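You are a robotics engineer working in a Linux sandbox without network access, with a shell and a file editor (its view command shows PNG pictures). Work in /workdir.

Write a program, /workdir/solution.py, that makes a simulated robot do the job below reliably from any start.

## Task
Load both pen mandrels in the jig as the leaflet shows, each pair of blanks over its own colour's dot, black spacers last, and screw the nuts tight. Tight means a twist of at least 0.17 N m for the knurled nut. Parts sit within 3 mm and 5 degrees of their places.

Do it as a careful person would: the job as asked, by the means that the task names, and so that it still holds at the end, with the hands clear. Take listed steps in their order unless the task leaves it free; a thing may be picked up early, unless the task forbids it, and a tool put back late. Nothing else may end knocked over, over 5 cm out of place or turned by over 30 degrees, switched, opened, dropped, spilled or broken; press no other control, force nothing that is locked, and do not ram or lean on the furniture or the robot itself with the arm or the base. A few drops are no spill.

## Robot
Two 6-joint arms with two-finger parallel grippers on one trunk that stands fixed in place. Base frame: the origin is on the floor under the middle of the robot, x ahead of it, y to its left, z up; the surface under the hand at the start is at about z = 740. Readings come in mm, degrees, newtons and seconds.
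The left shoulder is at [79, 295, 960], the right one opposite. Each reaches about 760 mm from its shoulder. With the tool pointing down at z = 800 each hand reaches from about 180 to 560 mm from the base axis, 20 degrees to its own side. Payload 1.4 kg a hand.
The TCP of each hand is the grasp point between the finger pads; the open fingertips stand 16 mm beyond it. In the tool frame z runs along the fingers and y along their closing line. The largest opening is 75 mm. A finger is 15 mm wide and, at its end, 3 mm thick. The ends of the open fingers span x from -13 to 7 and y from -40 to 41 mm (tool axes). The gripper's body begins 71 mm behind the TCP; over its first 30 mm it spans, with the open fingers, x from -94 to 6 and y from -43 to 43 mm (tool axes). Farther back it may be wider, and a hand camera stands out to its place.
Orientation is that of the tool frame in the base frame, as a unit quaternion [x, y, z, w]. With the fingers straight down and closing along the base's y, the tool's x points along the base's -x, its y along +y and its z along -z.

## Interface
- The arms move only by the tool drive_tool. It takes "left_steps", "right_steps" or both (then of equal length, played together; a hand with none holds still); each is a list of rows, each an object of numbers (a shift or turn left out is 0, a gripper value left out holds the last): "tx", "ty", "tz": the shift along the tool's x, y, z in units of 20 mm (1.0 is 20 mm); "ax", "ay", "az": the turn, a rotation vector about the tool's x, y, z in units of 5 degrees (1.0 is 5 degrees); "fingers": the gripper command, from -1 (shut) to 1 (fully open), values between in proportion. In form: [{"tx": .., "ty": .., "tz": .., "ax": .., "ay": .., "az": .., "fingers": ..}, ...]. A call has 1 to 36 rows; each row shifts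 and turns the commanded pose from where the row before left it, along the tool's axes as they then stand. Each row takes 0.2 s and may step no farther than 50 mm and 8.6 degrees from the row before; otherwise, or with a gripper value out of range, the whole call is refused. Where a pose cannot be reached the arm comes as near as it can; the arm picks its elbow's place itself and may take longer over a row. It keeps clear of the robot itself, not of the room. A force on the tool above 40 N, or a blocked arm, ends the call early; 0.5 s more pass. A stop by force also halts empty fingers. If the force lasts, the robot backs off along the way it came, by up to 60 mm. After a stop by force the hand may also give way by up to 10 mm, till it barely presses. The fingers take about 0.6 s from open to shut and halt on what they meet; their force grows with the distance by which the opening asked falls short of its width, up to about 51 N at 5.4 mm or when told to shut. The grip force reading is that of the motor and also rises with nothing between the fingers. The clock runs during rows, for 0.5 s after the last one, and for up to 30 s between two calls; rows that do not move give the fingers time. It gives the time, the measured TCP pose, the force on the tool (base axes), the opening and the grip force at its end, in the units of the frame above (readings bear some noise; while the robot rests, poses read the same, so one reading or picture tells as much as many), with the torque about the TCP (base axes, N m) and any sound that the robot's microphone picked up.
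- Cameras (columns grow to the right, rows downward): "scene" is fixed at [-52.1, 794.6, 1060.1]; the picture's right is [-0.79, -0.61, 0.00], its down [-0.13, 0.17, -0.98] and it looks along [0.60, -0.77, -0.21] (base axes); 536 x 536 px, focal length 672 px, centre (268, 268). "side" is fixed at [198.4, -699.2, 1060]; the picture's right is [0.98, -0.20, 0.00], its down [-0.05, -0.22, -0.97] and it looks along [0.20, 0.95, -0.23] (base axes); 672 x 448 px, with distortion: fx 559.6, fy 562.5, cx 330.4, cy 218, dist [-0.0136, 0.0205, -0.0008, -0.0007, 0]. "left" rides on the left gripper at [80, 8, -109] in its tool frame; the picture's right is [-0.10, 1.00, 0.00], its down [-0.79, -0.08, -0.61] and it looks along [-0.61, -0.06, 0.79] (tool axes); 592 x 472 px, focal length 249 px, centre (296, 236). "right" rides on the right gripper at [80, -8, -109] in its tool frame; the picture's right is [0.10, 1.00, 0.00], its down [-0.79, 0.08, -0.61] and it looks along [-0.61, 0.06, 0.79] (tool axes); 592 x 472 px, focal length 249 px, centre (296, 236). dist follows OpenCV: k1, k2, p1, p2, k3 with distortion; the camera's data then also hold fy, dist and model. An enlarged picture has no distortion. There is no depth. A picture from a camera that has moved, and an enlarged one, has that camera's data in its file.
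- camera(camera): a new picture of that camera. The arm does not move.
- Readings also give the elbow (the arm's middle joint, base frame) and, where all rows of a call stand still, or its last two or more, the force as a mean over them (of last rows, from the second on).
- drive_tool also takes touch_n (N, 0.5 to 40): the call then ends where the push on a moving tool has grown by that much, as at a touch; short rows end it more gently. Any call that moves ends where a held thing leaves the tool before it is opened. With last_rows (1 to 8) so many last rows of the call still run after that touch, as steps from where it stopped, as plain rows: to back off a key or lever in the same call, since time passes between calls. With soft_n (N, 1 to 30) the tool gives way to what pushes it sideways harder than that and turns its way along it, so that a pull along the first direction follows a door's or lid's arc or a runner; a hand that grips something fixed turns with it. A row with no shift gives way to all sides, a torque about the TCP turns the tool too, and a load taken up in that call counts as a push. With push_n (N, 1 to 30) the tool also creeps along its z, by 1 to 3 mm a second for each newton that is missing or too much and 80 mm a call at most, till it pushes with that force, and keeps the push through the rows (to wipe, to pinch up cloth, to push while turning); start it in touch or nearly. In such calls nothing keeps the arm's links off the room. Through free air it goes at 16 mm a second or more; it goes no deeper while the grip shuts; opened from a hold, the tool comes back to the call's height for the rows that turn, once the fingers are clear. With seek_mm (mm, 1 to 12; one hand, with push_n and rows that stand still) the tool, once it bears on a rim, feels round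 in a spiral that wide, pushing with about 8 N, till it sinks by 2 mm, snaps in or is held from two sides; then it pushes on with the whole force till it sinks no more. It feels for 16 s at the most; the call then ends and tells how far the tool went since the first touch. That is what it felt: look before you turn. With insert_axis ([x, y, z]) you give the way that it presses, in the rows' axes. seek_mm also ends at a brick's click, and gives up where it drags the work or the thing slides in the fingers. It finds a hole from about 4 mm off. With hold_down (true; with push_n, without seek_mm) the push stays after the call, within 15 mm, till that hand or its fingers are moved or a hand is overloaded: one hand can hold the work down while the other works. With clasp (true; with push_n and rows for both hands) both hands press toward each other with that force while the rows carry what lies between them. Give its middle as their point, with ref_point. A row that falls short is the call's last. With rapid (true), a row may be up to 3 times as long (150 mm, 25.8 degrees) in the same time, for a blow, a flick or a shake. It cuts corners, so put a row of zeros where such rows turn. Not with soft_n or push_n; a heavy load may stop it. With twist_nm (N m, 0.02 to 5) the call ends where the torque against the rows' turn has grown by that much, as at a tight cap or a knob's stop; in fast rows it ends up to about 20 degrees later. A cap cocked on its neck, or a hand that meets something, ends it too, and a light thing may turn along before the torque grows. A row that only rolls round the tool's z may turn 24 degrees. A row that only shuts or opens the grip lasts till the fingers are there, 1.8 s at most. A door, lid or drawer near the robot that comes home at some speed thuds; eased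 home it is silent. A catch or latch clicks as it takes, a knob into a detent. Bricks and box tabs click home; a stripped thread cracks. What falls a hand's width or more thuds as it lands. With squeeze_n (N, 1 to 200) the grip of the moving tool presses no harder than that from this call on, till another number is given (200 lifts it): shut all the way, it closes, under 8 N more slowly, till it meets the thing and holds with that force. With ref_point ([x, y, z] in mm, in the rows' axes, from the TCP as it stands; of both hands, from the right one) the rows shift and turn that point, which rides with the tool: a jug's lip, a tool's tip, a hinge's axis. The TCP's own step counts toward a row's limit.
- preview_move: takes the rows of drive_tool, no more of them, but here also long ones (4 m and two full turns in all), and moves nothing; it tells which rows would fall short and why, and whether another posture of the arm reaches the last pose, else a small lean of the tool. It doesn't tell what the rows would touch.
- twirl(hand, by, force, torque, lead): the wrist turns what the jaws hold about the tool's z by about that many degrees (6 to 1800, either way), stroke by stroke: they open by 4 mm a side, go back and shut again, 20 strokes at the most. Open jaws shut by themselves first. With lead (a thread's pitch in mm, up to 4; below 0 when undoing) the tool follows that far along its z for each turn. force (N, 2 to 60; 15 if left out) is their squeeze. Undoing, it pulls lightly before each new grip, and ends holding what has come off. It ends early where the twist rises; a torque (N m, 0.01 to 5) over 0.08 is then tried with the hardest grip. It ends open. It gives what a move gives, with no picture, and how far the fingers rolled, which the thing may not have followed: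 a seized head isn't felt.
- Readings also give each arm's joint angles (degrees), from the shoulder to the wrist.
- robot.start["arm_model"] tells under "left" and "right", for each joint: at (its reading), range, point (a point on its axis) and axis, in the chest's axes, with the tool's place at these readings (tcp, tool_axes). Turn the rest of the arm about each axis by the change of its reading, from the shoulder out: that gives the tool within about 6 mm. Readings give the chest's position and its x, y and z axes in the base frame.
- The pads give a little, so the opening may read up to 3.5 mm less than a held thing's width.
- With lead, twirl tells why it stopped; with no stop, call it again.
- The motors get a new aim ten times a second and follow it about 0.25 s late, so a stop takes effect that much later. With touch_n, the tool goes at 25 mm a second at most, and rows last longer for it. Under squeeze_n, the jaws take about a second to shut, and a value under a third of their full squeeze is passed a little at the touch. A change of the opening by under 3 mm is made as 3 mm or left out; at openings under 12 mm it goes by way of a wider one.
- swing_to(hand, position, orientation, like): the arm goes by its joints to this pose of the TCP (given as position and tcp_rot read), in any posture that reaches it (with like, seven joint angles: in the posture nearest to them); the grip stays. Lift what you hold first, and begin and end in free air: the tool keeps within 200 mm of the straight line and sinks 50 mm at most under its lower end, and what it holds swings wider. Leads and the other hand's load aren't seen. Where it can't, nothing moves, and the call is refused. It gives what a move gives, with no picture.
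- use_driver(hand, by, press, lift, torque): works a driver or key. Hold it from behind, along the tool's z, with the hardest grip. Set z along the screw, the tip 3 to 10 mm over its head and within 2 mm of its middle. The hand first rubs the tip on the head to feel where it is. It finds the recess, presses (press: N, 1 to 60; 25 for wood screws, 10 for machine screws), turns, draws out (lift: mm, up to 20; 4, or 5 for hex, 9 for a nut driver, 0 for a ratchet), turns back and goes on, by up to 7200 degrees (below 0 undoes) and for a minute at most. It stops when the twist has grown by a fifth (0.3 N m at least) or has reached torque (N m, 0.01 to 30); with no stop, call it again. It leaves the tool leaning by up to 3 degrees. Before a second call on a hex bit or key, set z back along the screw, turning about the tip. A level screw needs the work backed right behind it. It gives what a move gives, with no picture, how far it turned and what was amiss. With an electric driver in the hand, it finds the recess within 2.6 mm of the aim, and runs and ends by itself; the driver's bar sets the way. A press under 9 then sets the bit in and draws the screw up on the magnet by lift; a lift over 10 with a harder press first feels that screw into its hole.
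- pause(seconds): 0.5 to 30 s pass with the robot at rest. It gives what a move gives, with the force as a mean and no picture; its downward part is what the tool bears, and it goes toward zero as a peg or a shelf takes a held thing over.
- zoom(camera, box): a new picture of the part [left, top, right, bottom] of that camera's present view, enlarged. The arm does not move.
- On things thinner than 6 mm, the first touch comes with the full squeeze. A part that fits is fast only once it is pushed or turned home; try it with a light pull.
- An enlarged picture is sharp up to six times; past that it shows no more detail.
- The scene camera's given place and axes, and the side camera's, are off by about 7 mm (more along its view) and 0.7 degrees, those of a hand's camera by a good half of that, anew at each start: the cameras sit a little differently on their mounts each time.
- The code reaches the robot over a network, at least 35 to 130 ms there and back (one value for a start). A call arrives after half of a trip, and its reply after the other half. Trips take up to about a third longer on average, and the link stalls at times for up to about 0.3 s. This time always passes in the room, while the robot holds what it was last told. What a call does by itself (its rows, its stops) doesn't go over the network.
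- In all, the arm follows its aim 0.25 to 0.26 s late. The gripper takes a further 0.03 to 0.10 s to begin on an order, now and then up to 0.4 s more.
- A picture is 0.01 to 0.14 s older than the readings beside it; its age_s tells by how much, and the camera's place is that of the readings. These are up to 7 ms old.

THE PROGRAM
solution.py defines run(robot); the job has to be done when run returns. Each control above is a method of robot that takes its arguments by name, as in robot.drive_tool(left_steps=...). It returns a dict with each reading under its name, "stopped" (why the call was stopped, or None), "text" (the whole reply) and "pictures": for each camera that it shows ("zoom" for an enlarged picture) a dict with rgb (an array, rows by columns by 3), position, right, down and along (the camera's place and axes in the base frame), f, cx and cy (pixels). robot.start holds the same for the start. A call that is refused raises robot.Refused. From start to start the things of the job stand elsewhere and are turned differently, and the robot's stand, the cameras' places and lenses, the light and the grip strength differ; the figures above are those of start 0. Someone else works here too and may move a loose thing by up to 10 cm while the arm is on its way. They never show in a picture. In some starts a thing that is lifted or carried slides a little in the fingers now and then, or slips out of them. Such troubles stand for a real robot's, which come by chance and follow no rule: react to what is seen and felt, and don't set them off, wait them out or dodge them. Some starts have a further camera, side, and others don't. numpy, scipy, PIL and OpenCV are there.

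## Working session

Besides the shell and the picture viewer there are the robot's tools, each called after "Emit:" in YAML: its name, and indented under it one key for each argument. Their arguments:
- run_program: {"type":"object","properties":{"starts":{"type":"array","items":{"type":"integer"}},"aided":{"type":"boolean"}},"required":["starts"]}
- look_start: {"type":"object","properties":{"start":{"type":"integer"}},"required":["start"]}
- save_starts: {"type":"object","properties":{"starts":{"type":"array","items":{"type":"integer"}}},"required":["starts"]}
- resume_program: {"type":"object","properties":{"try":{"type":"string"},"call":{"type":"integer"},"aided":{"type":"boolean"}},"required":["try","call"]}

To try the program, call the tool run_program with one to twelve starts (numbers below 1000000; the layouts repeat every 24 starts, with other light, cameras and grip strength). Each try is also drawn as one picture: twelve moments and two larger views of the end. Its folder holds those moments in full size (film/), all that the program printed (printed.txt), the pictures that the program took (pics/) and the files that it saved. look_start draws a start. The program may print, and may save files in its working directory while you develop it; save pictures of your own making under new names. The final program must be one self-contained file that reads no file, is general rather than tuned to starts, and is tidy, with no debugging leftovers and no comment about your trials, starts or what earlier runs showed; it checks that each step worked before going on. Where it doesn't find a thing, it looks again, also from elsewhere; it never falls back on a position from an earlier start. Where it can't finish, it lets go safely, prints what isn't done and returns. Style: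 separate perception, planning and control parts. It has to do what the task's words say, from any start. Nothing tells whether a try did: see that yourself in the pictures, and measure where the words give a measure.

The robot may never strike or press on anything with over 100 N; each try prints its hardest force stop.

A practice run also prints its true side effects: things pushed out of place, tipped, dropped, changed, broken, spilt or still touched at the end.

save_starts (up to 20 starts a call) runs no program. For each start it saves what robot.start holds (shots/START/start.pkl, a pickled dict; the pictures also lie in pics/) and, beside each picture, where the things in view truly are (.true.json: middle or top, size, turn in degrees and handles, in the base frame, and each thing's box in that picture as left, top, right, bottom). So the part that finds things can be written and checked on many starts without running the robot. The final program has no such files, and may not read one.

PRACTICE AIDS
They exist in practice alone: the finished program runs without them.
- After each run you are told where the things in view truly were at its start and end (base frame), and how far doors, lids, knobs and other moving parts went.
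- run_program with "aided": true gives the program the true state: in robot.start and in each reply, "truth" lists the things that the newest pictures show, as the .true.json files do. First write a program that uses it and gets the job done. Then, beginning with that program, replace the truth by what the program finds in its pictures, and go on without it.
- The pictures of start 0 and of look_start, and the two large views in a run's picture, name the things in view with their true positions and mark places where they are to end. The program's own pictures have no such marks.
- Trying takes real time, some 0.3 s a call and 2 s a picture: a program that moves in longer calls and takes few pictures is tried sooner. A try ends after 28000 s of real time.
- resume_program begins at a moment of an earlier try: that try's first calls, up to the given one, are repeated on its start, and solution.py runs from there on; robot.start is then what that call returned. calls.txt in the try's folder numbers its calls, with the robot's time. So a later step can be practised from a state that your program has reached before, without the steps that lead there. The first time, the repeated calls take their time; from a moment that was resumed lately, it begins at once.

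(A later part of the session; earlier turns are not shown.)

```bash
cd /workdir; sed -n 330,560p src/d_planning.py; cat src/c_calibration.py
```

```text
    if body.kind == "mandrel":
        stages, hidden = ((0, 0, 8), (STAND_OFF, 0, 8), (0, RACK_HEIGHT, 8)), 0.0
    else:
        high = np.array([hover_height(body, grip) for grip in grips])
        stages = ((0, 0, 2.5), (0, high.max() / 2, 2.5), (0, high.max(), 5))
        hidden = hidden_share(chain, shifted(poses, high[:, None, None] * UP), body, solids)
        hidden = np.where(hidden > 0.3, np.inf, 10 * hidden) + 2 * hidden_share(chain, poses, body, solids)
    gaps = np.c_[[width_of(body, grip.askew) + 2 * JAW_ROOM for grip in grips]]
    costs[:, columns] = stance_costs(chain, poses, stages, solids, gaps) + hidden
    return costs + np.c_[[grip.cost for grip in grips]]


def clockwise_runs(costs):
    """For how many azimuths in a row, clockwise from each, the costs stay low."""
    return np.cumprod([np.roll(costs < 9, k, -1) for k in range(16)], 0).sum(0)


def fit_costs(chain, world, body, grips, stack):
    """Costs of fitting a body at its place in the jig, by grip and by azimuth from the jig's x."""
    poses = pose_of(stack.entry(body), world.jig.axes) @ np.array([grip.tool(AZIMUTHS) for grip in grips])
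    depth = min(stack.entry(body)[2] - stack.seat(body)[2], 80)
    solids = world.solids((body, *stack.bodies))
    stages = ((0, 32, 10), (0, 0, 10), (0, -depth / 2, 8), (0, -depth, 6), (STAND_OFF, -depth, 8))
    costs = stance_costs(chain, poses, stages, solids, width_of(body) + 2 * JAW_ROOM)
    if body.kind in BLANKS:
        costs += 6 * (AZIMUTHS % 90 > 0) + np.abs(wrap(AZIMUTHS, 90)) / 10
    if body.kind == "nut":                               # its first turn should be a long one
        steps = clockwise_runs(costs)
        costs = np.where(steps > 4, costs / 2 + (16 - steps) / 3, np.inf)
    return costs


def feeling_round(radius):
    """Level offsets to try in turn: none at first, then round a circle."""
    return [np.zeros(3), *(radius * heading(np.array([180.0, 0, 90, 270, 135, 315, 45, 225])))]


def free_depth(arm, pose, most, world):
    """How far the hand can sink from a pose, with a rod between its fingers."""
    depths = np.arange(most, 0, -2.0)[::-1]
    joints, reached = arm.chain.solve(shifted(pose, -np.outer(depths, UP)), arm.joints)
    free = reached & (clearance(arm.chain, joints, world.solids(), arm.gap + 8) > 3.5)
    return depths[np.cumprod(free) > 0].max(initial=0.0)


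def free_turn(arm, pose, centre, solids):
    """How far the hand can swing from a pose, clockwise round the upright through centre."""
    angles = -np.arange(3.0, 160, 3)
    joints, reached = arm.chain.solve(swung(pose, centre, angles))
    free = (reached & (slack_of(arm.chain, joints) > 2) & (np.abs(joints[:, 4] - 90) < 60)
            & (clearance(arm.chain, joints, solids, 50) > 8))
    return angles[np.cumprod(free) > 0].min(initial=0.0)


def best_wrench(arms, world, stack):
    """The arm, grip and azimuth from which a nut on its rod can be turned farthest at a stroke."""
    nut, options = stack.bodies[-1], []
    poses = pose_of(nut.at, np.eye(3)) @ np.array([grip.tool(AZIMUTHS) for grip in WRENCH_GRIPS])
    for arm in arms:
        costs = stance_costs(arm.chain, poses, ((0, 0, 8), (0, -8, 8), (STAND_OFF, 0, 8)), world.solids(stack.bodies), 50)
        costs = costs / 3 - clockwise_runs(costs) + np.c_[[grip.cost for grip in WRENCH_GRIPS]]
        grip, azimuth = np.unravel_index(costs.argmin(), costs.shape)
        options.append((costs.min(), arm, WRENCH_GRIPS[grip], AZIMUTHS[azimuth]))
    return min(options, key=lambda option: option[0])[1:]


class Stack:
    """One socket of the jig and what stands in it, from the mandrel up."""

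    def __init__(self, jig, side):
        self.colour, self.bodies = jig.colours[side > 0], []
        self.socket, self.tight = jig.point([0, side * SOCKET_OFFSET, JIG_HEIGHT]), False

    @property
    def needs(self):
        """The kind of thing that comes next; None when all are on."""
        kind = (*ORDER, None)[len(self.bodies)]
        return self.colour if kind == "blank" else kind

    def shift(self, change):
        for body in self.bodies:
            body.at = body.at + change

    def entry(self, body):
        """Where the body's lower face meets the socket or the rod."""
        return self.bodies[0].top if self.bodies and body.kind != "mandrel" else self.socket

    def seat(self, body):
        if body.kind == "mandrel":
            return self.socket - (SHANK + SOCKET_DEPTH) * UP
        return self.bodies[0].point([0, 0, COLLAR_TOP + sum(part.height for part in self.bodies[1:])])


@dataclass(eq=False)
class Transfer:
    """One arm takes a body with a grip and brings it to a stack, or to a spot on the table."""
    arm: object
    body: Body
    grip: Grip
    taking: float                                        # azimuths, in the body's and in the goal's axes
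    leaving: float
    goal: object
    cost: float


def best_transfer(arm, body, grips, taking, leaving, goal):
    """The cheapest pairing of the costs of taking a body and of leaving it."""
    costs = taking[:, :, None] + leaving[:, None, :]
    if body.kind == "mandrel":                           # its hexagon has to meet the socket's
        costs = costs + np.where((AZIMUTHS[:, None] - AZIMUTHS - HEX_TURN) % 60 == 0, 0, np.inf)
    grip, first, second = np.unravel_index(costs.argmin(), costs.shape)
    return Transfer(arm, body, grips[grip], AZIMUTHS[first], AZIMUTHS[second], goal, costs.min())


def cheapest(transfers):
    return min((each for each in transfers if each and each.cost < np.inf), key=lambda each: each.cost, default=None)


def direct_transfer(arms, world, bodies, stack):
    """The best way to bring one of the bodies to the stack in one go; None if there is none."""
    options = []
    for arm, body in product(arms, bodies):
        grips = grips_for(body)
        taking = pick_costs(arm.chain, world, body, grips)
        if np.isfinite(taking).any():
            options.append(best_transfer(arm, body, grips, taking, fit_costs(arm.chain, world, body, grips, stack), stack))
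    return cheapest(options)


def within_reach(arms, world, body, most=np.inf):
    """Whether a hand can take a part up at less than this cost."""
    return any(pick_costs(arm.chain, world, body, grips).min() < most
               for grips in (grips_for(body), relay_grips(body)) for arm in arms)


def relay(arms, world, body, suits):
    """A way to move a part to a free spot, where suits(world, part) holds; None if there is none."""
    grips, ways = relay_grips(body), []
    for arm in arms:
        taking = pick_costs(arm.chain, world, body, grips)
        best = [k for k in np.argsort(taking.min(1))[:6] if taking[k].min() < np.inf]
        ways += [(arm, [grips[k] for k in best], taking[best])] * bool(best)
    room = distances(world.spots + 8 * UP, world.solids([body]))
    order = np.argsort(level_distance(world.spots, world.jig.point([-140, 0, 0])) / 8 - np.minimum(room, 70))
    found = []
    for spot in world.spots[order][room[order] > 30][:80 * bool(ways)]:
        if any(level_distance(spot, option.goal.at) < 35 for option in found):
            continue
        for yaw in (0, 30, -30) if body.kind in BLANKS else (0,):
            moved = replace(body, at=spot, axes=yawed(world.jig.yaw + yaw))
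            after = world.changed([body], [moved])
            option = cheapest(best_transfer(arm, body, grips, taking,
                                            pick_costs(arm.chain, after, moved, [replace(grip, lean=0) for grip in grips]), moved)
                              for arm, grips, taking in ways)
            if option and suits(after, moved):
                found.append(option)
                break
        if len(found) > 2:
            break
    return cheapest(found)


def blockers_of(arms, world, body):
    """The fewest neighbours that keep the hands from a part; none if moving them would not help."""
    blockers = sorted((other for other in world.loose(*PARTS) if other is not body and level_distance(other.at, body.at) < 190),
                      key=lambda other: -level_distance(other.at, body.at))
    if within_reach(arms, world, body) or not within_reach(arms, world.changed(blockers), body):
        return []
    for other in list(blockers):
        if within_reach(arms, world.changed([each for each in blockers if each is not other]), body):
            blockers.remove(other)
    return blockers


def clear_way(arms, world, body, depth=1):
    """A way to move one of the neighbours that keep the hands from a part."""
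    blockers = blockers_of(arms, world, body)
    option = cheapest(relay(arms, world, other, lambda after, _: within_reach(arms, after.changed(blockers), body))
                      for other in blockers)
    return option or cheapest(clear_way(arms, world, other, depth - 1) for other in blockers if depth)


def suiting(arms, stacks, most):
    """A test of whether a part can be taken to one of the stacks at less than this cost."""
    def suits(world, part):
        direct = cheapest(direct_transfer(arms, world, [part], stack) for stack in stacks)
        return direct is not None and direct.cost < most
    return suits


def bring_out(arms, world, bodies, stacks):
    """A step toward having one of these parts where it can be taken to one of the stacks."""
    for most in (EASY, np.inf):
        option = cheapest(relay(arms, world, body, suiting(arms, stacks, most)) for body in bodies)
        if option:
            return option
    return cheapest(clear_way(arms, world, body) for body in bodies)


def shut_in(arms, world):
    """The parts that the hands could hardly get at with the mandrels in the jig, and the stacks as they then are."""
    later = world.changed(world.loose("mandrel", *PARTS))
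    stacks = [copy(stack) for stack in world.stacks]
    for stack in stacks:
        mandrel = Body("mandrel", np.zeros(3))
        stack.bodies = [replace(mandrel, at=stack.seat(mandrel))]
        later.clutter = later.clutter + [column(stack.socket, 18, MANDREL - SHANK)]
    return [part for part in world.loose(*PARTS) if not within_reach(arms, later, part, 8)], stacks


def next_transfer(arms, world):
    """What to move next, going through the leaflet's steps on both mandrels in turn."""
    level = min(len(stack.bodies) for stack in world.stacks)
    stacks = [stack for stack in world.stacks if len(stack.bodies) == level]
    if not any(stack.bodies for stack in world.stacks):
        parts, later = shut_in(arms, world)
        for part in parts:
            early = bring_out(arms, world, [part], later)
            if early:
                return early
    option = cheapest(direct_transfer(arms, world, world.loose(stack.needs), stack) for stack in stacks)
    if option is None and level > 0:
        return cheapest(bring_out(arms, world, world.loose(stack.needs), [stack]) for stack in stacks)
    if level > 0 and option.cost > EASY + 1:
        detour = relay(arms, world, option.body, suiting(arms, [option.goal], EASY))
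        return detour if detour and detour.cost + 3 < option.cost else option
    return option

# ======================================================================================
# Calibration: where the arms truly are, from what their cameras see
# ======================================================================================

JOINTS = [0, 1, 3, 4, 5, 6]
LINK_MASSES = np.array([0.0, 1.3, 1.0, 0.4, 0.4, 0.7])
TURN_WEIGHT = np.array([1, 1, 1, 3.5, 3.5, 3.5])        # weighs mm against degrees
FINGERTIP = np.array([5.0, 39.0, 14.0])                 # as the camera sees it, in the open hand

# An arm's errors: joint offsets, sag per N m, gear play, the pose of its foot and of its camera.
OFFSET, SAG, PLAY, FOOT, MOUNT = (slice(6 * k, 6 * k + 6) for k in range(5))
USUAL_ERRORS = np.array([0, 0, 0, 0, 0, 0,
                         0, 0.04, 0, 0.28, 0.6, 0,
                         -0.15, -0.04, 0, -0.03, -0.07, -0.05,
                         0, 0, 0, 0, -0.8, 0,
                         0, 0, 0, 0, 0, 0])
ERROR_SPREAD = np.array([0.8, 0.8, 1, 3, 2.5, 3.5,
                         0.001, 0.03, 0.12, 0.3, 0.5, 0.1,
                         0.02, 0.03, 0.03, 0.04, 0.04, 0.04,
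                         3, 3, 5, 0.4, 0.6, 0.3,
                         3.5, 3.5, 3.5, 0.3, 0.3, 0.3])


class Chain:
    """An arm's kinematics, as its motors read it and as it truly stands."""

    def __init__(self, start, side):
        model = start["arm_model"][side]
        chest = pose_of(start["chest position"], np.transpose(start["chest axes"]))
        self.zero, limits, points, hinges = (np.array(model[key], float)[JOINTS]
                                             for key in ("at", "range", "point", "axis"))
        self.limits = limits + [4, -4]
        self.limits[2, 0] = 24                           # keeps the elbow bent
        self.points, self.hinges = carried(chest, points), unit(hinges @ chest[:3, :3].T)
        self.tool = chest @ pose_of(model["tcp"], turned(turn_of(np.transpose(model["tool_axes"]))))
        self.lens = View(start["pictures"][side])
        self.read_mount = np.linalg.inv(self.tool) @ self.lens.pose
        self.twists = np.zeros((6, 4, 4))
        self.twists[:, :3, :3] = np.cross(np.eye(3), self.hinges[:, None])
        self.twists[:, :3, 3] = np.cross(self.points, self.hinges)
        p = self.points
        self.mass_points = np.array([p[0], (p[1] + p[2]) / 2, (p[2] + p[3]) / 2, p[4], p[5],
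                                     carried(self.tool, np.array([[-35.0, 0, -100]]))[0]])
        self.errors = USUAL_ERRORS.copy()

    def read_links(self, joints):
        """How each link has moved from where the arm's model gives it."""
        angle = np.radians(joints - self.zero)[..., None, None]
        links = np.eye(4) + np.sin(angle) * self.twists + (1 - np.cos(angle)) * (self.twists @ self.twists)
        for i in range(1, 6):
            links[..., i, :, :] = links[..., i - 1, :, :] @ links[..., i, :, :]
        return links

    @staticmethod
    def riding(links, points, weight=1.0):
        """One point on each link, or with weight 0 one direction."""
        return (links[..., :3, :3] @ points[..., None])[..., 0] + weight * links[..., :3, 3]

    def loads(self, joints):
        """The torque of the arm's weight on each joint."""
        links = self.read_links(joints)
        outward = np.triu(np.ones((6, 6))) * LINK_MASSES
        moments = (outward @ self.riding(links, self.mass_points)
                   - outward.sum(1)[:, None] * self.riding(links, self.points))
        return (np.cross(moments, -9.81e-3 * UP) * self.riding(links, self.hinges, 0)).sum(-1)

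    def links(self, joints, play=0.0, errors=None):
        errors = self.errors if errors is None else errors
        true = joints + errors[..., OFFSET] + errors[..., SAG] * self.loads(joints) + errors[..., PLAY] * play
        lean = turned(errors[..., FOOT][..., 3:])
        foot = pose_of(errors[..., FOOT][..., :3] + self.points[0] - lean @ self.points[0], lean)
        return foot[..., None, :, :] @ self.read_links(true)

    def read_pose(self, joints):
        return self.read_links(joints)[..., 5, :, :] @ self.tool

    def pose(self, joints, play=0.0, errors=None):
        return self.links(joints, play, errors)[..., 5, :, :] @ self.tool

    def mount(self, errors=None):
        shift, turn = np.split((self.errors if errors is None else errors)[..., MOUNT], 2, -1)
        return self.read_mount @ pose_of(shift, turned(turn))

    def jacobian(self, links, point=(0, 0, 0)):
        """Shift of a point of the tool, and its turn, for a degree of each joint."""
        hinges = self.riding(links, self.hinges, 0)
        arms = carried(links[..., 5, :, :] @ self.tool, np.array([point], float)) - self.riding(links, self.points)
        return np.swapaxes(np.concatenate([np.radians(np.cross(hinges, arms)), hinges], -1), -1, -2)

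    def solve(self, goals, near=None, rounds=14):
        """Joint readings that put the true tool at the goals, and which of them get there."""
        joints = np.zeros(goals.shape[:-2] + (6,)) + (self.guess(goals) if near is None else near)
        for _ in range(rounds):
            links = self.links(joints)
            miss = difference(goals, links[..., 5, :, :] @ self.tool) * TURN_WEIGHT
            if np.abs(miss).max() < 0.01:
                break
            slope = self.jacobian(links) * TURN_WEIGHT[:, None]
            across = np.swapaxes(slope, -1, -2)
            step = np.linalg.solve(across @ slope + 0.01 * np.eye(6), across @ miss[..., None])[..., 0]
            step /= np.maximum(1, np.abs(step).max(-1, keepdims=True) / 25)
            joints = np.clip(joints + step, *self.limits.T)
        return joints, np.abs(miss).max(-1) < 0.2

    def guess(self, goals):
        wrists = carried(goals, np.array([[-43.0, 0, -165]]))[..., 0, :]
        swing = wrap(bearing(wrists - self.points[0]) - bearing(self.points[3] - self.points[0]))
        joints = np.zeros(swing.shape + (6,)) + [0, 25, 95, 20, 90, 0]
        joints[..., 0] = self.zero[0] + swing * self.hinges[0, 2]
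        return joints

    def joints_at(self, pose, joints, trust):
        """Joint readings, made finer by a read pose whose six figures are good to trust."""
        slope = self.jacobian(self.read_links(joints)) / np.c_[trust]
        miss = difference(pose, self.read_pose(joints)) / trust
        return joints + np.linalg.solve(slope.T @ slope + np.eye(6) / 0.1 ** 2, slope.T @ miss)


@dataclass(eq=False)
class Shot:
    """A wide view from a hand, with the parts found in it as (kind, pixel, score, yaw)."""
    chain: Chain
    joints: np.ndarray
    play: np.ndarray
    view: View
    sightings: list

    def place_camera(self):
        self.view.pose = self.chain.pose(self.joints, self.play) @ self.chain.mount()

    def part(self, index):
        kind, pixel, score, yaw = self.sightings[index]
        half = PARTS[kind][1] / 2
        return Body(kind, self.view.at_height(pixel, TABLE + half) - half * UP, yawed(yaw), score)


def align(shot, known):
    """Turn a shot's camera so that the parts it sees fall on those known before."""
    seen = [shot.part(i) for i in range(len(shot.sightings))]
    if not seen or not known:
        return
    rays, goals = (unit(np.array([part.middle for part in parts]) - shot.view.eye) for parts in (seen, known))
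    alike = np.array([[a.kind == b.kind for b in known] for a in seen])
    turns = np.stack(np.meshgrid(*[np.arange(-10.0, 10.1)] * 3), -1).reshape(-1, 3)
    apart = 2 - 2 * (rays @ np.swapaxes(turned(turns), 1, 2)) @ goals.T
    merit = (alike * np.exp(-apart / np.radians(1.6) ** 2)).max(2).sum(1) - (turns ** 2).sum(1) / 150
    if merit.max() > 1.8:
        shot.view.pose = pose_of(shot.view.eye, turned(turns[merit.argmax()]) @ shot.view.axes)


def gather(shots, tolerance):
    """Group the sightings by the part that they show: (part, [(shot, index), ...])."""
    groups = []
    for shot in shots:
        for index in range(len(shot.sightings)):
            part = shot.part(index)
            apart = [level_distance(part.at, other.at) if other.kind == part.kind and members[-1][0] is not shot
                     else np.inf for other, members in groups]
            if min(apart, default=np.inf) < tolerance:
                other, members = groups[int(np.argmin(apart))]
                members.append((shot, index))
                other.at = other.at + (part.at - other.at) / len(members)
                other.score += part.score
            else:
                groups.append((part, [(shot, index)]))
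    return groups


def adjust(chains, shots, groups, fingertips):
    """Fit the arms' errors to the sightings; returns the median miss in pixels."""
    groups = [group for group in groups if len(group[1]) > 1]
    seen = [(shots.index(shot), k, *shot.sightings[i][1]) for k, (_, members) in enumerate(groups)
            for shot, i in members]
    seen = np.array(seen).reshape(-1, 4)
    which, mark = seen[:, :2].astype(int).T
    size = len(USUAL_ERRORS)
    middles = [part.middle for part, _ in groups]
    usual = np.concatenate([USUAL_ERRORS] * len(chains) + middles)
    spread = np.concatenate([ERROR_SPREAD] * len(chains) + [[50, 50, 0.2]] * len(groups))
    values = np.concatenate([chain.errors for chain in chains] + middles)

    def pixels(cameras, points, view):
        local = ((points - cameras[..., :3, 3])[..., None, :] @ cameras[..., :3, :3])[..., 0, :]
        return view.centre + view.focal * local[..., :2] / local[..., 2:]

    def misses(trials):
        points, found = trials[:, size * len(chains):].reshape(len(trials), -1, 3), []
        for k, chain in enumerate(chains):
            own = [i for i, shot in enumerate(shots) if shot.chain is chain]
            if not own:
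                continue
            errors, view, rows = trials[:, None, size * k:size * (k + 1)], shots[own[0]].view, np.isin(which, own)
            joints, play = np.array([shots[i].joints for i in own]), np.array([shots[i].play for i in own])
            cameras = (chain.pose(joints, play, errors) @ chain.mount(errors))[:, np.searchsorted(own, which[rows])]
            found.append(pixels(cameras, points[:, mark[rows]], view) - seen[rows, 2:])
            if fingertips.get(chain) is not None:
                found.append(pixels(chain.mount(errors), FINGERTIP * [[1, -1, 1], [1, 1, 1]], view)
                             - fingertips[chain])
        return np.concatenate(found, 1)

    miss = np.zeros((0, 2))
    for scale in (40, 20, 8, 4, 2, 2):
        trials = misses(values + np.vstack([np.zeros(len(values)), np.diag(spread * 1e-3)]))
        miss, slope = trials[0], (trials[1:] - trials[0]).reshape(len(values), -1) * 1e3
        trust = np.repeat(1 / (1 + (miss ** 2).sum(1) / scale ** 2), 2)
        values = values - spread * np.linalg.solve((slope * trust) @ slope.T + np.eye(len(values)),
                                                   (slope * trust) @ miss.ravel() + (values - usual) / spread)
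    for k, chain in enumerate(chains):
        chain.errors = values[size * k:size * (k + 1)]
    for shot in shots:
        shot.place_camera()
    return float(np.median(np.linalg.norm(miss, axis=1))) if len(miss) else np.inf
```

```bash
cd /workdir; cat dev/x_full.py dev/hooks.py dev/det.sh dev/lib.py dev/sub.py dev/build.py; rm -f see_*.jpg; dev/det.sh 034_start2 | cut -c1-200 | head -150
```

```text
VERBOSE[0]=0
_print=print
def print(*a,**k):
    with open('detail.txt','a') as f: _print(*a,file=f,**k)
    if not str(a[0]).startswith('  '): _print(*a,**k)
def truth_of(robot,kind,at):
    T=[t for t in (robot.truth or {}).get('things',robot.truth or []) if kind in t['name']] if isinstance(robot.truth,dict) else [t for t in (robot.truth or []) if kind in t['name']]
    return min((np.array(t['centre'])[:2]-at[:2] for t in T),key=np.linalg.norm,default=None)
_carry,_screw,_rec=Job.carry_out,Worker.screw_down,Job.recover
def carry_out(s,T):
    r=T.arm.robot; print('  >',T.body.kind,T.body.at[:2].round(),T.arm.side[0],'tilt',T.grip.tilt,'lean',T.grip.lean,'askew',T.grip.askew,'az',T.taking,T.leaving,'cost %.1f'%T.cost,T.goal.at[:2] if isinstance(T.goal,Body) else T.goal.colour,'call',r.n,'see',SEEN[0],'t %.0f'%r.t); _carry(s,T)
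def screw_down(s,*a):
    r=s.arm.robot; print('  > screw',s.arm.side[0],a[1].tilt,a[2],'call',r.n,'see',SEEN[0],'t %.0f'%r.t); _screw(s,*a)
SETB=[0]
def recover(s,*a):
    SETB[0]+=1; r=s.arms[0].robot; print('  ',''.join(traceback.format_exc().splitlines(True)[-9:])); snap(r,'setback%d'%SETB[0]); print('  call',r.n,'see',SEEN[0]); _rec(s,*a)
Job.carry_out,Worker.screw_down,Job.recover=carry_out,screw_down,recover
_run=run
def run(robot):
    robot=Counter(robot); J=[]; init=Job.__init__; t=time.time()
    def keep(s,*a): J.append(s); init(s,*a)
    Job.__init__=keep
    try: _run(robot)
    except Exception: print(traceback.format_exc()[-900:])
    snap(robot,'end')
    dump(J[0],'job.pkl'); dump([l for l in LOG if l[0]!='see'],'log.pkl')
    for l in LOG:
        if l[0]=='see': l[4].rgb=np.ascontiguousarray(l[4].rgb)
    dump([l for l in LOG if l[0]=='see'],'sees.pkl')
    print('calls',robot.n,'t %.0f'%robot.t,'real %.0f'%(time.time()-t),[len(s.bodies) for s in J[0].world.stacks],[s.tight for s in J[0].world.stacks])
import pickle, os, time, io, glob, traceback, json
from PIL import Image
np.set_printoptions(precision=2,suppress=True,linewidth=200)
class Counter:
    def __init__(s,robot): s.__dict__.update(robot=robot,n=0,start=robot.start,Refused=robot.Refused,t=robot.start['time_s'],truth=robot.start.get('truth'),last=robot.start)
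    def __getattr__(s,k):
        f=getattr(s.robot,k)
        def g(*a,**kw):
            s.n+=1; r=f(*a,**kw); s.t=r.get('time_s',s.t)
            if 'left_position' in r:
                s.last=r; h='left' if 'left_steps' in kw or kw.get('hand')=='left' else 'right'; rows=kw.get(h+'_steps',())
                if k!='camera': open('readings.txt','a').write('%d %.1f %s %s n%d %s p%s F%s T%s gap %.1f g %.0f %s %s\n'%(s.n,s.t,k[:5],h[0],len(rows),{a:b for a,b in kw.items() if a in('rapid','twist_nm','squeeze_n','touch_n','soft_n','push_n')} or '',np.round(r[h+'_position'],1),np.round(r[h+'_wrist_force'],0),np.round(r[h+'_torque'],2),r[h+'_finger_gap'],r[h+'_gripper_force'],r.get('stopped') or '',{a:b for a,b in r.items() if not a.startswith(('left','right','chest')) and a not in('text','pictures','time_s','stopped','truth')} or ''))
            if r.get('truth'): s.truth=r['truth']
            return r
        return g
NAMES=('Fix','Body','View','Shot','Chain','World','Arm','Survey','Job','Transfer','Grip','Stack','Worker','Lookout')
class P(pickle.Pickler):
    def persistent_id(s,o):
        if type(o).__name__=='Counter': return 'robot'
        if type(o).__name__=='function' and o.__name__ in globals(): return o.__name__
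        if isinstance(o,type) and o.__name__ in NAMES : return o.__name__
    def reducer_override(s,o):
        if type(o).__name__ in NAMES and not isinstance(o,type):
            import copyreg
            d={k:v for k,v in o.__dict__.items() if k!='edges'}
            if 'rgb' in d: d['rgb']=cv2.imencode('.png',d['rgb'])[1].tobytes()
            return copyreg._reconstructor,(type(o),object,None),d
        return NotImplemented
def dump(o,name):
    with open(name,'wb') as f: P(f).dump(o)
def undump(name,robot=None):
    class U(pickle.Unpickler):
        def persistent_load(s,k): return robot if k=='robot' else globals()[k]
    def setstate(s,d):
        s.__dict__.update(d)
        if isinstance(s.rgb,bytes): s.rgb=cv2.imdecode(np.frombuffer(s.rgb,np.uint8),-1)
    View.__setstate__=setstate
    return U(open(name,'rb')).load()
VERBOSE=[1]; LOG=[]; SEEN=[0]
def _wrap():
    global locate
    g,t,l=Arm.glide,Arm.tap,locate
    def glide(s,way,*a,**k):
        b=s.joints; g(s,way,*a,**k); LOG.append(('glide',s.side,b,np.array(way),s.aim,s.joints,s.chain.loads(s.joints),s.load.kind if s.load else None,s.bias(s.joints)))
    def tap(s,w):
        b=s.joints; st=s.stiction.copy(); t(s,w); LOG.append(('tap',s.side,b,w,st,s.joints,s.chain.loads(b),s.load.kind if s.load else None,s.bias(s.joints)))
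    def loc(body,view,*a,**k):
        f=l(body,view,*a,**k)
        if os.getcwd().count('/runs/') or os.path.exists('pics'):
            img=view.rgb.copy()
            for u in view.project(contour(f,view.eye,3)[0]):
                if np.abs(u).max()<1e4: cv2.circle(img,tuple(np.round(u*8).astype(int)),6,(0,255,0),-1,cv2.LINE_AA,3)
            img=np.ascontiguousarray(img[::-1,::-1]); cv2.putText(img,'%s %.2f'%(f.kind,f.score),(5,460),0,.7,(255,0,0),2)
            if VERBOSE[0]: print('  see',SEEN[0]+1,f.kind,f.middle-body.middle,turn_of(f.axes@body.axes.T).round(1),'%.2f'%f.score)
            SEEN[0]+=1; Image.fromarray(img).save('see_%03d.jpg'%SEEN[0],quality=88); v=copy(view); v.forget(); LOG.append(('see',SEEN[0],body,f,v,a,k))
        return f
    Arm.glide,Arm.tap,locate=glide,tap,loc
_wrap()
def snap(robot,name,cam='scene',box=None):
    p=(robot.zoom(camera=cam,box=box)['pictures']['zoom'] if box else robot.camera(camera=cam)['pictures'][cam]); Image.fromarray(np.asarray(p['rgb'])).save(name+'.png')
def resumed(robot,path):
    """state saved by an earlier try"""
    robot=Counter(robot); return robot,undump('/workdir/runs/'+path,robot)
def draw(view,pts,col=(0,255,0),img=None,k=1):
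    img=cv2.resize(view.rgb,None,fx=k,fy=k,interpolation=cv2.INTER_CUBIC) if img is None else img
    for u in (view.project(pts)+.5)*k-.5:
        if np.abs(u).max()<1e4: cv2.circle(img,tuple(np.round(u*8).astype(int)),6,col,-1,cv2.LINE_AA,3)
    return img
#!/bin/bash
grep -v '^ *\(File\|~\|\^\|raise\|<run\|self\.\|fix =\|found =\|return\|arm\.\|$\)' /workdir/runs/$1/detail.txt | sed 's/  */ /g; s/ lean 0.0 askew 0.0//; s/\[ /[/g; s/ \]/]/g' | cut -c1-150
import glob,pickle,json,sys,time,os
from PIL import Image
for p in sorted(glob.glob('/workdir/src/[a-z]_*.py')): exec(compile(open(p).read(),p,'exec'))
np.set_printoptions(precision=2,suppress=True,linewidth=200)
def start(i): return pickle.load(open('/workdir/shots/%d/start.pkl'%i,'rb'))
def kind_of(n): return next((k for k in PARTS if k in n),'mandrel')
def things(i):
    th={}
    for f in glob.glob('/workdir/shots/%d/pics/*.true.json'%i):
        for t in json.load(open(f))['things']: th[(t['name'],tuple(t['centre']))]=t
    return list(th.values())
def load(f):
    c=pickle.load(open(f+'.pkl','rb')); c['rgb']=np.array(Image.open(f+'.png')); return c
def draw(view,pts,col=(0,255,0),img=None,k=1):
    img=cv2.resize(view.rgb,None,fx=k,fy=k,interpolation=cv2.INTER_CUBIC) if img is None else img
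    for u in (view.project(pts)+.5)*k-.5:
        if np.abs(u).max()<1e4: cv2.circle(img,tuple(np.round(u*8).astype(int)),6,col,-1,cv2.LINE_AA,3)
    return img
import glob
def sub(key,a,b,n=1):
    path=glob.glob('/workdir/src/%s_*.py'%key)[0] if len(key)==1 else key
    s=open(path).read(); assert a in s,(path,a); open(path,'w').write(s.replace(a,b,n))
def between(key,a,b,new):
    path=glob.glob('/workdir/src/%s_*.py'%key)[0] if len(key)==1 else key
    s=open(path).read(); i=s.index(a); j=s.index(b,i) if b else len(s); open(path,'w').write(s[:i]+new+s[j:])
import sys,glob
parts=sorted(glob.glob('/workdir/src/[a-z]_*.py'))
s='\n'.join(open(p).read().rstrip('\n')+'\n' for p in parts)
for extra in sys.argv[1:]:
    s+='\n\n'+open('/workdir/dev/%s.py'%extra).read()
open('/workdir/solution.py','w').write(s)
compile(s,'solution.py','exec'); print(len(s.splitlines()),'lines')
 > mandrel [421. 250.] l tilt 62 az 190.0 310.0 cost 5.5 yellow call 73 see 0 t 179
 load [0.2 -0.3 1.1] [-0.1 0.1 -0.] 0.80
 load [-0.1 0.2 -0.2] [0.4 0.2 -0.1] 0.79
 > mandrel [492. 252.] l tilt 62 az 190.0 310.0 cost 5.4 purple call 103 see 7 t 232
 load [-0.5 -0.3 0.7] [-0. 0.4 -0.] 0.78
 load [0.4 -0.6 -0.1] [-0.2 -0.1 -0.] 0.76
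 > steel [296. 52.] l tilt 45 az 310.0 310.0 cost 5.3 yellow call 129 see 14 t 270
 pick [0.23 -0.02 1.01]
 load [-0.7 -0.1 0.4] [6.6 4.8 -0.] 0.46
 load [3.4 -4.5 -0.5] [0. 0. 0.] 0.49
 engage -0.4 [0.12 -1.76 -2.01] [0.2 0.1 -0.1 0.2 -0.]
 load [0.2 -0.4 0.] [-0.3 0.3 -0.1] 0.53
 engage -1.5 [0.12 0.19 -0.96] [0. -0.]
Trying again: the steel is not seen in the hand.
 load [0.2 0.1 0.1] [0.6 -0.4 -0.] 0.56
 engage -0.4 [-0.57 -0.81 -1.76] [0.2 0.1 -0.2 -0.2 0.1 0.1 0.1]
 load [1.4 -1.8 -0.2] [0.1 1.1 -0.2] 0.50
 engage -1.5 [-0.65 0.19 -7.6] [-0.1 0.1 0.1 -0. -0.1]
 lowered 166 of 168 [0.5 -0. -0.6]
 seated 0.27 bare -0.03 [6.49 3.23 2.02] yaw 0
 > steel [290. -235.] l tilt 45 az 290.0 320.0 cost 5.6 purple call 245 see 56 t 402
 pick [-0.42 0.93 -3.01]
 load [0.1 -0.6 1.2] [-0.1 0.1 0.] 0.62
 load [0.5 -0.5 -0.2] [-0. 0. -0.] 0.70
 engage -0.4 [0.51 -0.71 -7.87] [-0.1 -0.2 -0.2 0.2 0.1]
 lowered 112 of 168 [-0.5 1.2 -1.8]
 seated 0.61 bare -0.04 [-0.44 -1.34 1.99] yaw 31
 > purple [352. 162.] l tilt 48 az 270.0 0.0 cost 5.8 purple call 288 see 67 t 461
 pick [0.09 -1.31 1.49]
 load [0.5 -0.8 0.3] [-0.3 -0.2 -0.] 0.92
 load [0.3 -0. -0.] [0. -0.1 -0.] 0.96
 engage -0.4 [-0.55 -0.67 -8.14] [-0.7 -0.7 -0.1 0.8 0.4]
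 lowered 129 of 157 [-0.6 1.2 -0.9]
 seated 0.73 bare 0.03 [-0.78 -2.01 1.7] yaw -5
 > yellow [219. 221.] r tilt 48 az 90.0 0.0 cost 5.9 yellow call 321 see 77 t 509
Setback: the right arm was stopped: out of reach.
 call 341 see 79
 > yellow [219. 220.] r tilt 48 az 90.0 0.0 cost 5.9 yellow call 364 see 79 t 597
 pick [-0.42 -1.7 -4.]
 load [0.2 0.2 -0.7] [-0.4 -0.3 0.1] 0.94
 load [0. 0. 0.1] [0.1 0.6 -0.1] 0.95
 engage -0.4 [-0.72 1.33 -9.5] [-0.3 -0.9 0.7 0.2]
 lowered 135 of 157 [0.4 -0.6 -0.9]
 seated 0.61 bare 0.17 [4.62 3.28 -9.83] yaw -1
 > brass [412. -143.] r tilt 45 az 30.0 50.0 cost 4.9 purple call 405 see 90 t 669
 pick [-0.66 -0.58 -1.92]
 load [0.1 0.1 -0.9] [0. -0. 0.] 0.80
 load [-0. -0.1 0.] [-0. 0. -0.1] 0.81
 engage -0.4 [-0.42 0.34 -10.83] [0.9 0.4 -0.2 -0.1 -0. -0. -0.2]
 lowered 105 of 107 [-1.6 0.1 -1.9]
 seated 0.67 bare 0.09 [-0.17 0.82 1.75] yaw 20
 > brass [535. 92.] l tilt 39 az 350.0 310.0 cost 5.8 yellow call 448 see 103 t 731
Setback: the right arm has no free way.
 other.park()
 call 450 see 103
 > brass [536. 92.] l tilt 39 az 350.0 310.0 cost 5.8 yellow call 473 see 103 t 788
 pick [-0.72 0.13 0.64]
 load [1.2 -0.4 0.3] [0. -0. -0.] 0.77
 load [0.2 -0.4 -0.2] [-0.1 0. -0.1] 0.79
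 engage -0.4 [0.3 0.35 -6.88] [1.4 -0.6 -0.3 0.4 -0.3]
 lowered 99 of 107 [-1.3 0.5 -1.5]
 seated 0.63 bare 0.43 [-0.14 0.33 -8.41] yaw -40
 > purple [289. 0.] r tilt 48 az 0.0 0.0 cost 6.1 purple call 502 see 113 t 832
 pick [-0.67 -0.43 -0.78]
 load [-0.4 0.5 -0.7] [-0. 1.7 0.1] 0.85
 load [0.6 -0.2 -0.1] [-1.1 -0.2 -0.] 0.94
 engage -0.4 [-0.66 0.4 -11.63] [3. 0.5 -1.4 -0.3]
 lowered 93 of 95 [0.4 0.4 2.9]
 seated 0.97 bare 0.01 [-0.14 -0.16 1.25] yaw -0
 > yellow [278. 162.] r tilt 48 az 90.0 0.0 cost 6.0 yellow call 539 see 123 t 901
 pick [-0.89 -4.2 -3.17]
 load [-0.4 0.7 -0.1] [-0.2 0.2 0.] 0.91
 load [0.3 -0. 0.] [-0.1 -0.1 -0.] 0.92
 engage -0.4 [-0.81 0.56 -6.72] [0.1 -0.4 0.3]
 lowered 93 of 95 [0.8 0.3 -2.8]
 seated 0.49 bare 0.07 [9.91 2.34 -9.39] yaw 3
 > steel [506. -46.] r tilt 45 az 100.0 50.0 cost 5.9 purple call 569 see 131 t 950
 pick [-2.16 -0.61 -4.67]
 load [0.2 -0.1 0.7] [0.1 -0. -0.1] 0.66
 load [-0.3 -0.2 0.] [0. 0.1 -0.1] 0.68
 engage -0.4 [-1.11 0.61 -11.96] [0. 0. 0.]
 lowered 41 of 45 [-0.1 0.5 -0.3]
 seated 0.63 bare 0.47 [-0.02 -1.64 1.3] yaw 40
 > steel [580. -13.] r tilt 45 az 60.0 30.0 cost 6.2 yellow call 600 see 140 t 1002
 pick [-1.11 0.14 -3.55]
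 load [0. -0. -0.6] [0.1 0. -0.] 0.73
 load [-0.3 -0.1 0.1] [0.1 0.1 -0.] 0.75
 engage -0.4 [-1.32 -0.25 -9.58] [-0.4 -0.8 0.6]
 lowered 43 of 45 [-1. 1.6 -0.4]
 seated 0.23 bare -0.24 [-3.53 6.97 -8.64] yaw -30
 > spacer [227. -205.] l tilt 45 az 270.0 310.0 cost 5.1 yellow call 628 see 149 t 1043
Setback: the left arm has no free way.
 (worker.take_mandrel if body.kind == "mandrel" else worker.take_part)(body, transfer.grip, transfer.taking)
 call 633 see 149
 > spacer [226. -205.] l tilt 45 az 270.0 310.0 cost 5.1 yellow call 659 see 149 t 1118
 pick [-0.43 0.15 -1.4]
 load [-0.2 -1.2 0.2] [-0.1 0.1 0.1] 0.68
 load [0.5 -0.7 -0.2] [-0.1 0. -0.] 0.72
 engage -0.4 [-0.21 0.29 -7.37] [-0. -0.3 0.1]
 lowered 32 of 34 [-0.7 -0. 0.8]
 seated 0.67 bare 0.35 [-0.97 -0.73 -8.83] yaw 40
 > spacer [332. -214.] r tilt 45 az 50.0 50.0 cost 5.5 purple call 702 see 159 t 1179
 pick [-1.33 0.33 -0.18]
 load [0.2 0.2 -0.7] [0. 0. 0.] 0.69
 load [0. 0.1 -0.] [0.1 0.1 0.] 0.68
 engage -0.4 [0.08 -0.98 -8.77] [0.6 -0.3 -0.1]
 lowered 32 of 34 [-1.5 0.6 -0.3]
 seated 0.74 bare 0.13 [0.56 -2.68 1.62] yaw 0
 > nut [289. -173.] l tilt 45 az 290.0 30.0 cost 4.7 purple call 739 see 168 t 1244
Setback: the left arm has no free way.
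 (worker.take_mandrel if body.kind == "mandrel" else worker.take_part)(body, transfer.grip, transfer.taking)
 call 744 see 168
 > nut [290. -173.] l tilt 45 az 290.0 30.0 cost 4.7 purple call 768 see 168 t 1306
Setback: the nut is not seen where it should be.
 (worker.take_mandrel if body.kind == "mandrel" else worker.take_part)(body, transfer.grip, transfer.taking)
 fixes = [self.look(part, 9, turning)]
 call 773 see 169
 > nut [290. -173.] l tilt 45 az 290.0 30.0 cost 4.7 purple call 795 see 169 t 1362
Setback: the left arm has no free way.
 (worker.take_mandrel if body.kind == "mandrel" else worker.take_part)(body, transfer.grip, transfer.taking)
 call 800 see 169
 > nut [290. -174.] l tilt 45 az 290.0 30.0 cost 4.7 purple call 824 see 169 t 1424
Setback: the nut is not seen where it should be.
 (worker.take_mandrel if body.kind == "mandrel" else worker.take_part)(body, transfer.grip, transfer.taking)
 fixes = [self.look(part, 9, turning)]
 call 829 see 170
 > nut [290. -174.] l tilt 45 az 290.0 30.0 cost 4.7 purple call 851 see 170 t 1477
Setback: the left arm has no free way.
 (worker.take_mandrel if body.kind == "mandrel" else worker.take_part)(body, transfer.grip, transfer.taking)
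 call 856 see 170
 > nut [291. -173.] l tilt 45 az 290.0 30.0 cost 4.7 purple call 881 see 170 t 1540
 pick [0.08 1.21 -1.28]
 load [0.3 -1.3 0.4] [-0.1 0. 0.] 0.70
 load [-0.4 -0.3 0.1] [0.1 0. -0.] 0.69
 engage -0.4 [0.68 -0.73 -10.44] [4.4 -0.1 -0.7]
Setback: the left arm can't go straight to its goal.
 call 919 see 178
Not done: a part was not found.
calls 1006 t 1802 real 710 [7, 7] [False, False]
```

```bash
cd /workdir; cat dev/ev_part.py; nproc; free -g | head -2; dev/det.sh 034_start1 | head -60; dev/det.sh 034_start3 | head -60
```

```text
exec(open('/workdir/dev/lib.py').read()); _l=locate; exec(open('/workdir/dev/hooks.py').read()); locate=_l
L=[(f[-1],)+l[1:] for f in sys.argv[1:] for l in undump(f+'/sees.pkl') if l[2].kind in ('steel','brass','spacer','nut') and l[5][0]<10 and np.linalg.norm(l[5][1])<1]
def multi(g,v,tip,rounds=2):
    best=g; ray=unit(g.middle-v.eye)
    for r in range(rounds):
        base=best
        for dz,dd in product((-.5,0,.5),(-2.5,0,2.5)):
            h=fit(base.moved(v.axes[:,1]*dz+dd*ray),[v],[3,3,3,tip,tip,0],(4,3,2,2),3); h.score=match(h,v,3,.5) or 0
            if h.score>best.score: best=h
    return best
R={}
for r,n,b,f,v,a,k in L:
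    held=a[0]==6 and b.at[2]>755; grp=b.kind+(' held' if held else ' rod' if b.at[2]>790 else ' near' if a[0]==5 else ' far')
    g=multi(f,v,0); h=multi(f,v,1.5); ray=unit(f.middle-v.eye); side=unit(np.cross(UP,ray)); c=v.reduced(2.5*v.depth(h.middle)/v.focal)
    R.setdefault(grp,[]).append([f.score,g.score,h.score,match(h,c,2) or 0,(f.middle-h.middle)@ray,(g.middle-h.middle)@ray,turn_of(h.axes@b.axes.T)@side,(h.middle-b.middle)@ray])
for g in sorted(R):
    A=np.array(R[g]); print('%-12s %2d'%(g,len(A)),'mean',A[:,:4].mean(0),'min',A[:,:4].min(0),'depth vs free',np.sqrt((A[:,4:6]**2).mean(0)),'tilt %.1f+-%.1f'%(A[:,6].mean(),A[:,6].std()),'vs prior %.1f+-%.1f'%(A[:,7].mean(),A[:,7].std()))
2
               total        used        free      shared  buff/cache   available
Mem:               3           0           3           0           0           3
 > mandrel [487. 245.] l tilt 62 az 160.0 340.0 cost 5.1 purple call 71 see 0 t 167
 load [-0.6 -0.1 1.2] [0.2 0.6 -0.] 0.82
 load [-0.2 -0.1 0.1] [-0. 0.1 0.] 0.80
 > mandrel [559. 249.] l tilt 62 az 190.0 310.0 cost 5.7 yellow call 108 see 7 t 244
 load [-0.5 -1.3 1.5] [-0.2 -0.4 0.] 0.72
 load [-1. 1.7 0.5] [0.2 0.1 0.] 0.70
 > steel [300. -65.] r tilt 45 az 50.0 30.0 cost 4.9 yellow call 145 see 14 t 314
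Setback: the steel is not seen where it should be.
 (worker.take_mandrel if body.kind == "mandrel" else worker.take_part)(body, transfer.grip, transfer.taking)
 fixes = [self.look(part, 9, turning)]
 call 154 see 15
 > steel [300. -65.] r tilt 45 az 50.0 30.0 cost 4.9 yellow call 177 see 15 t 393
 pick [1. 1.18 1.72]
Setback: the steel is not seen in the hand.
 call 198 see 21
Not done: the steel is not seen in the hand.
calls 208 t 446 real 166 [1, 1] [False, False]
 > mandrel [491. 204.] l tilt 62 az 340.0 340.0 cost 5.2 purple call 94 see 0 t 217
 load [0.6 -0. 1.6] [-0. -0.4 0.] 0.78
 load [0.2 0.1 0.] [0.1 0.1 0.] 0.77
 > mandrel [559. 204.] l tilt 62 az 10.0 310.0 cost 6.3 yellow call 124 see 7 t 274
 load [-0.8 -0.9 1.6] [-0.3 0.1 0.1] 0.75
 load [-0.9 1.7 0.4] [0.5 0.1 0.1] 0.76
 > steel [450. -260.] r tilt 45 az 10.0 30.0 cost 4.9 yellow call 166 see 14 t 351
 pick [2.41 -0.26 0.79]
Setback: the steel is not seen in the hand.
 call 185 see 20
Not done: the steel is not seen in the hand.
calls 194 t 404 real 154 [1, 1] [False, False]
```

```bash
cd /workdir; cat dev/mont.py; python3 dev/mont.py 3 592 runs/034_start1/see_015.jpg runs/034_start1/see_016.jpg runs/034_start1/see_019.jpg runs/034_start3/see_015.jpg runs/034_start3/see_018.jpg runs/034_start2/see_018.jpg runs/034_start2/see_020.jpg runs/034_start2/see_022.jpg runs/034_start2/see_169.jpg
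```

```text
import sys,glob
from PIL import Image, ImageDraw
cols=int(sys.argv[1]); w=int(sys.argv[2]); fs=sys.argv[3:]
ims=[Image.open(f).convert('RGB') for f in fs]
ims=[i.resize((w,round(i.size[1]*w/i.size[0])),Image.LANCZOS) for i in ims]
h=max(i.size[1] for i in ims); n=(len(ims)+cols-1)//cols
m=Image.new('RGB',(w*cols,h*n))
for k,i in enumerate(ims):
    ImageDraw.Draw(i).text((3,3),fs[k].split('/')[-1],fill=(0,255,0)); m.paste(i,((k%cols)*w,(k//cols)*h))
m.save('/tmp/a.png')
```

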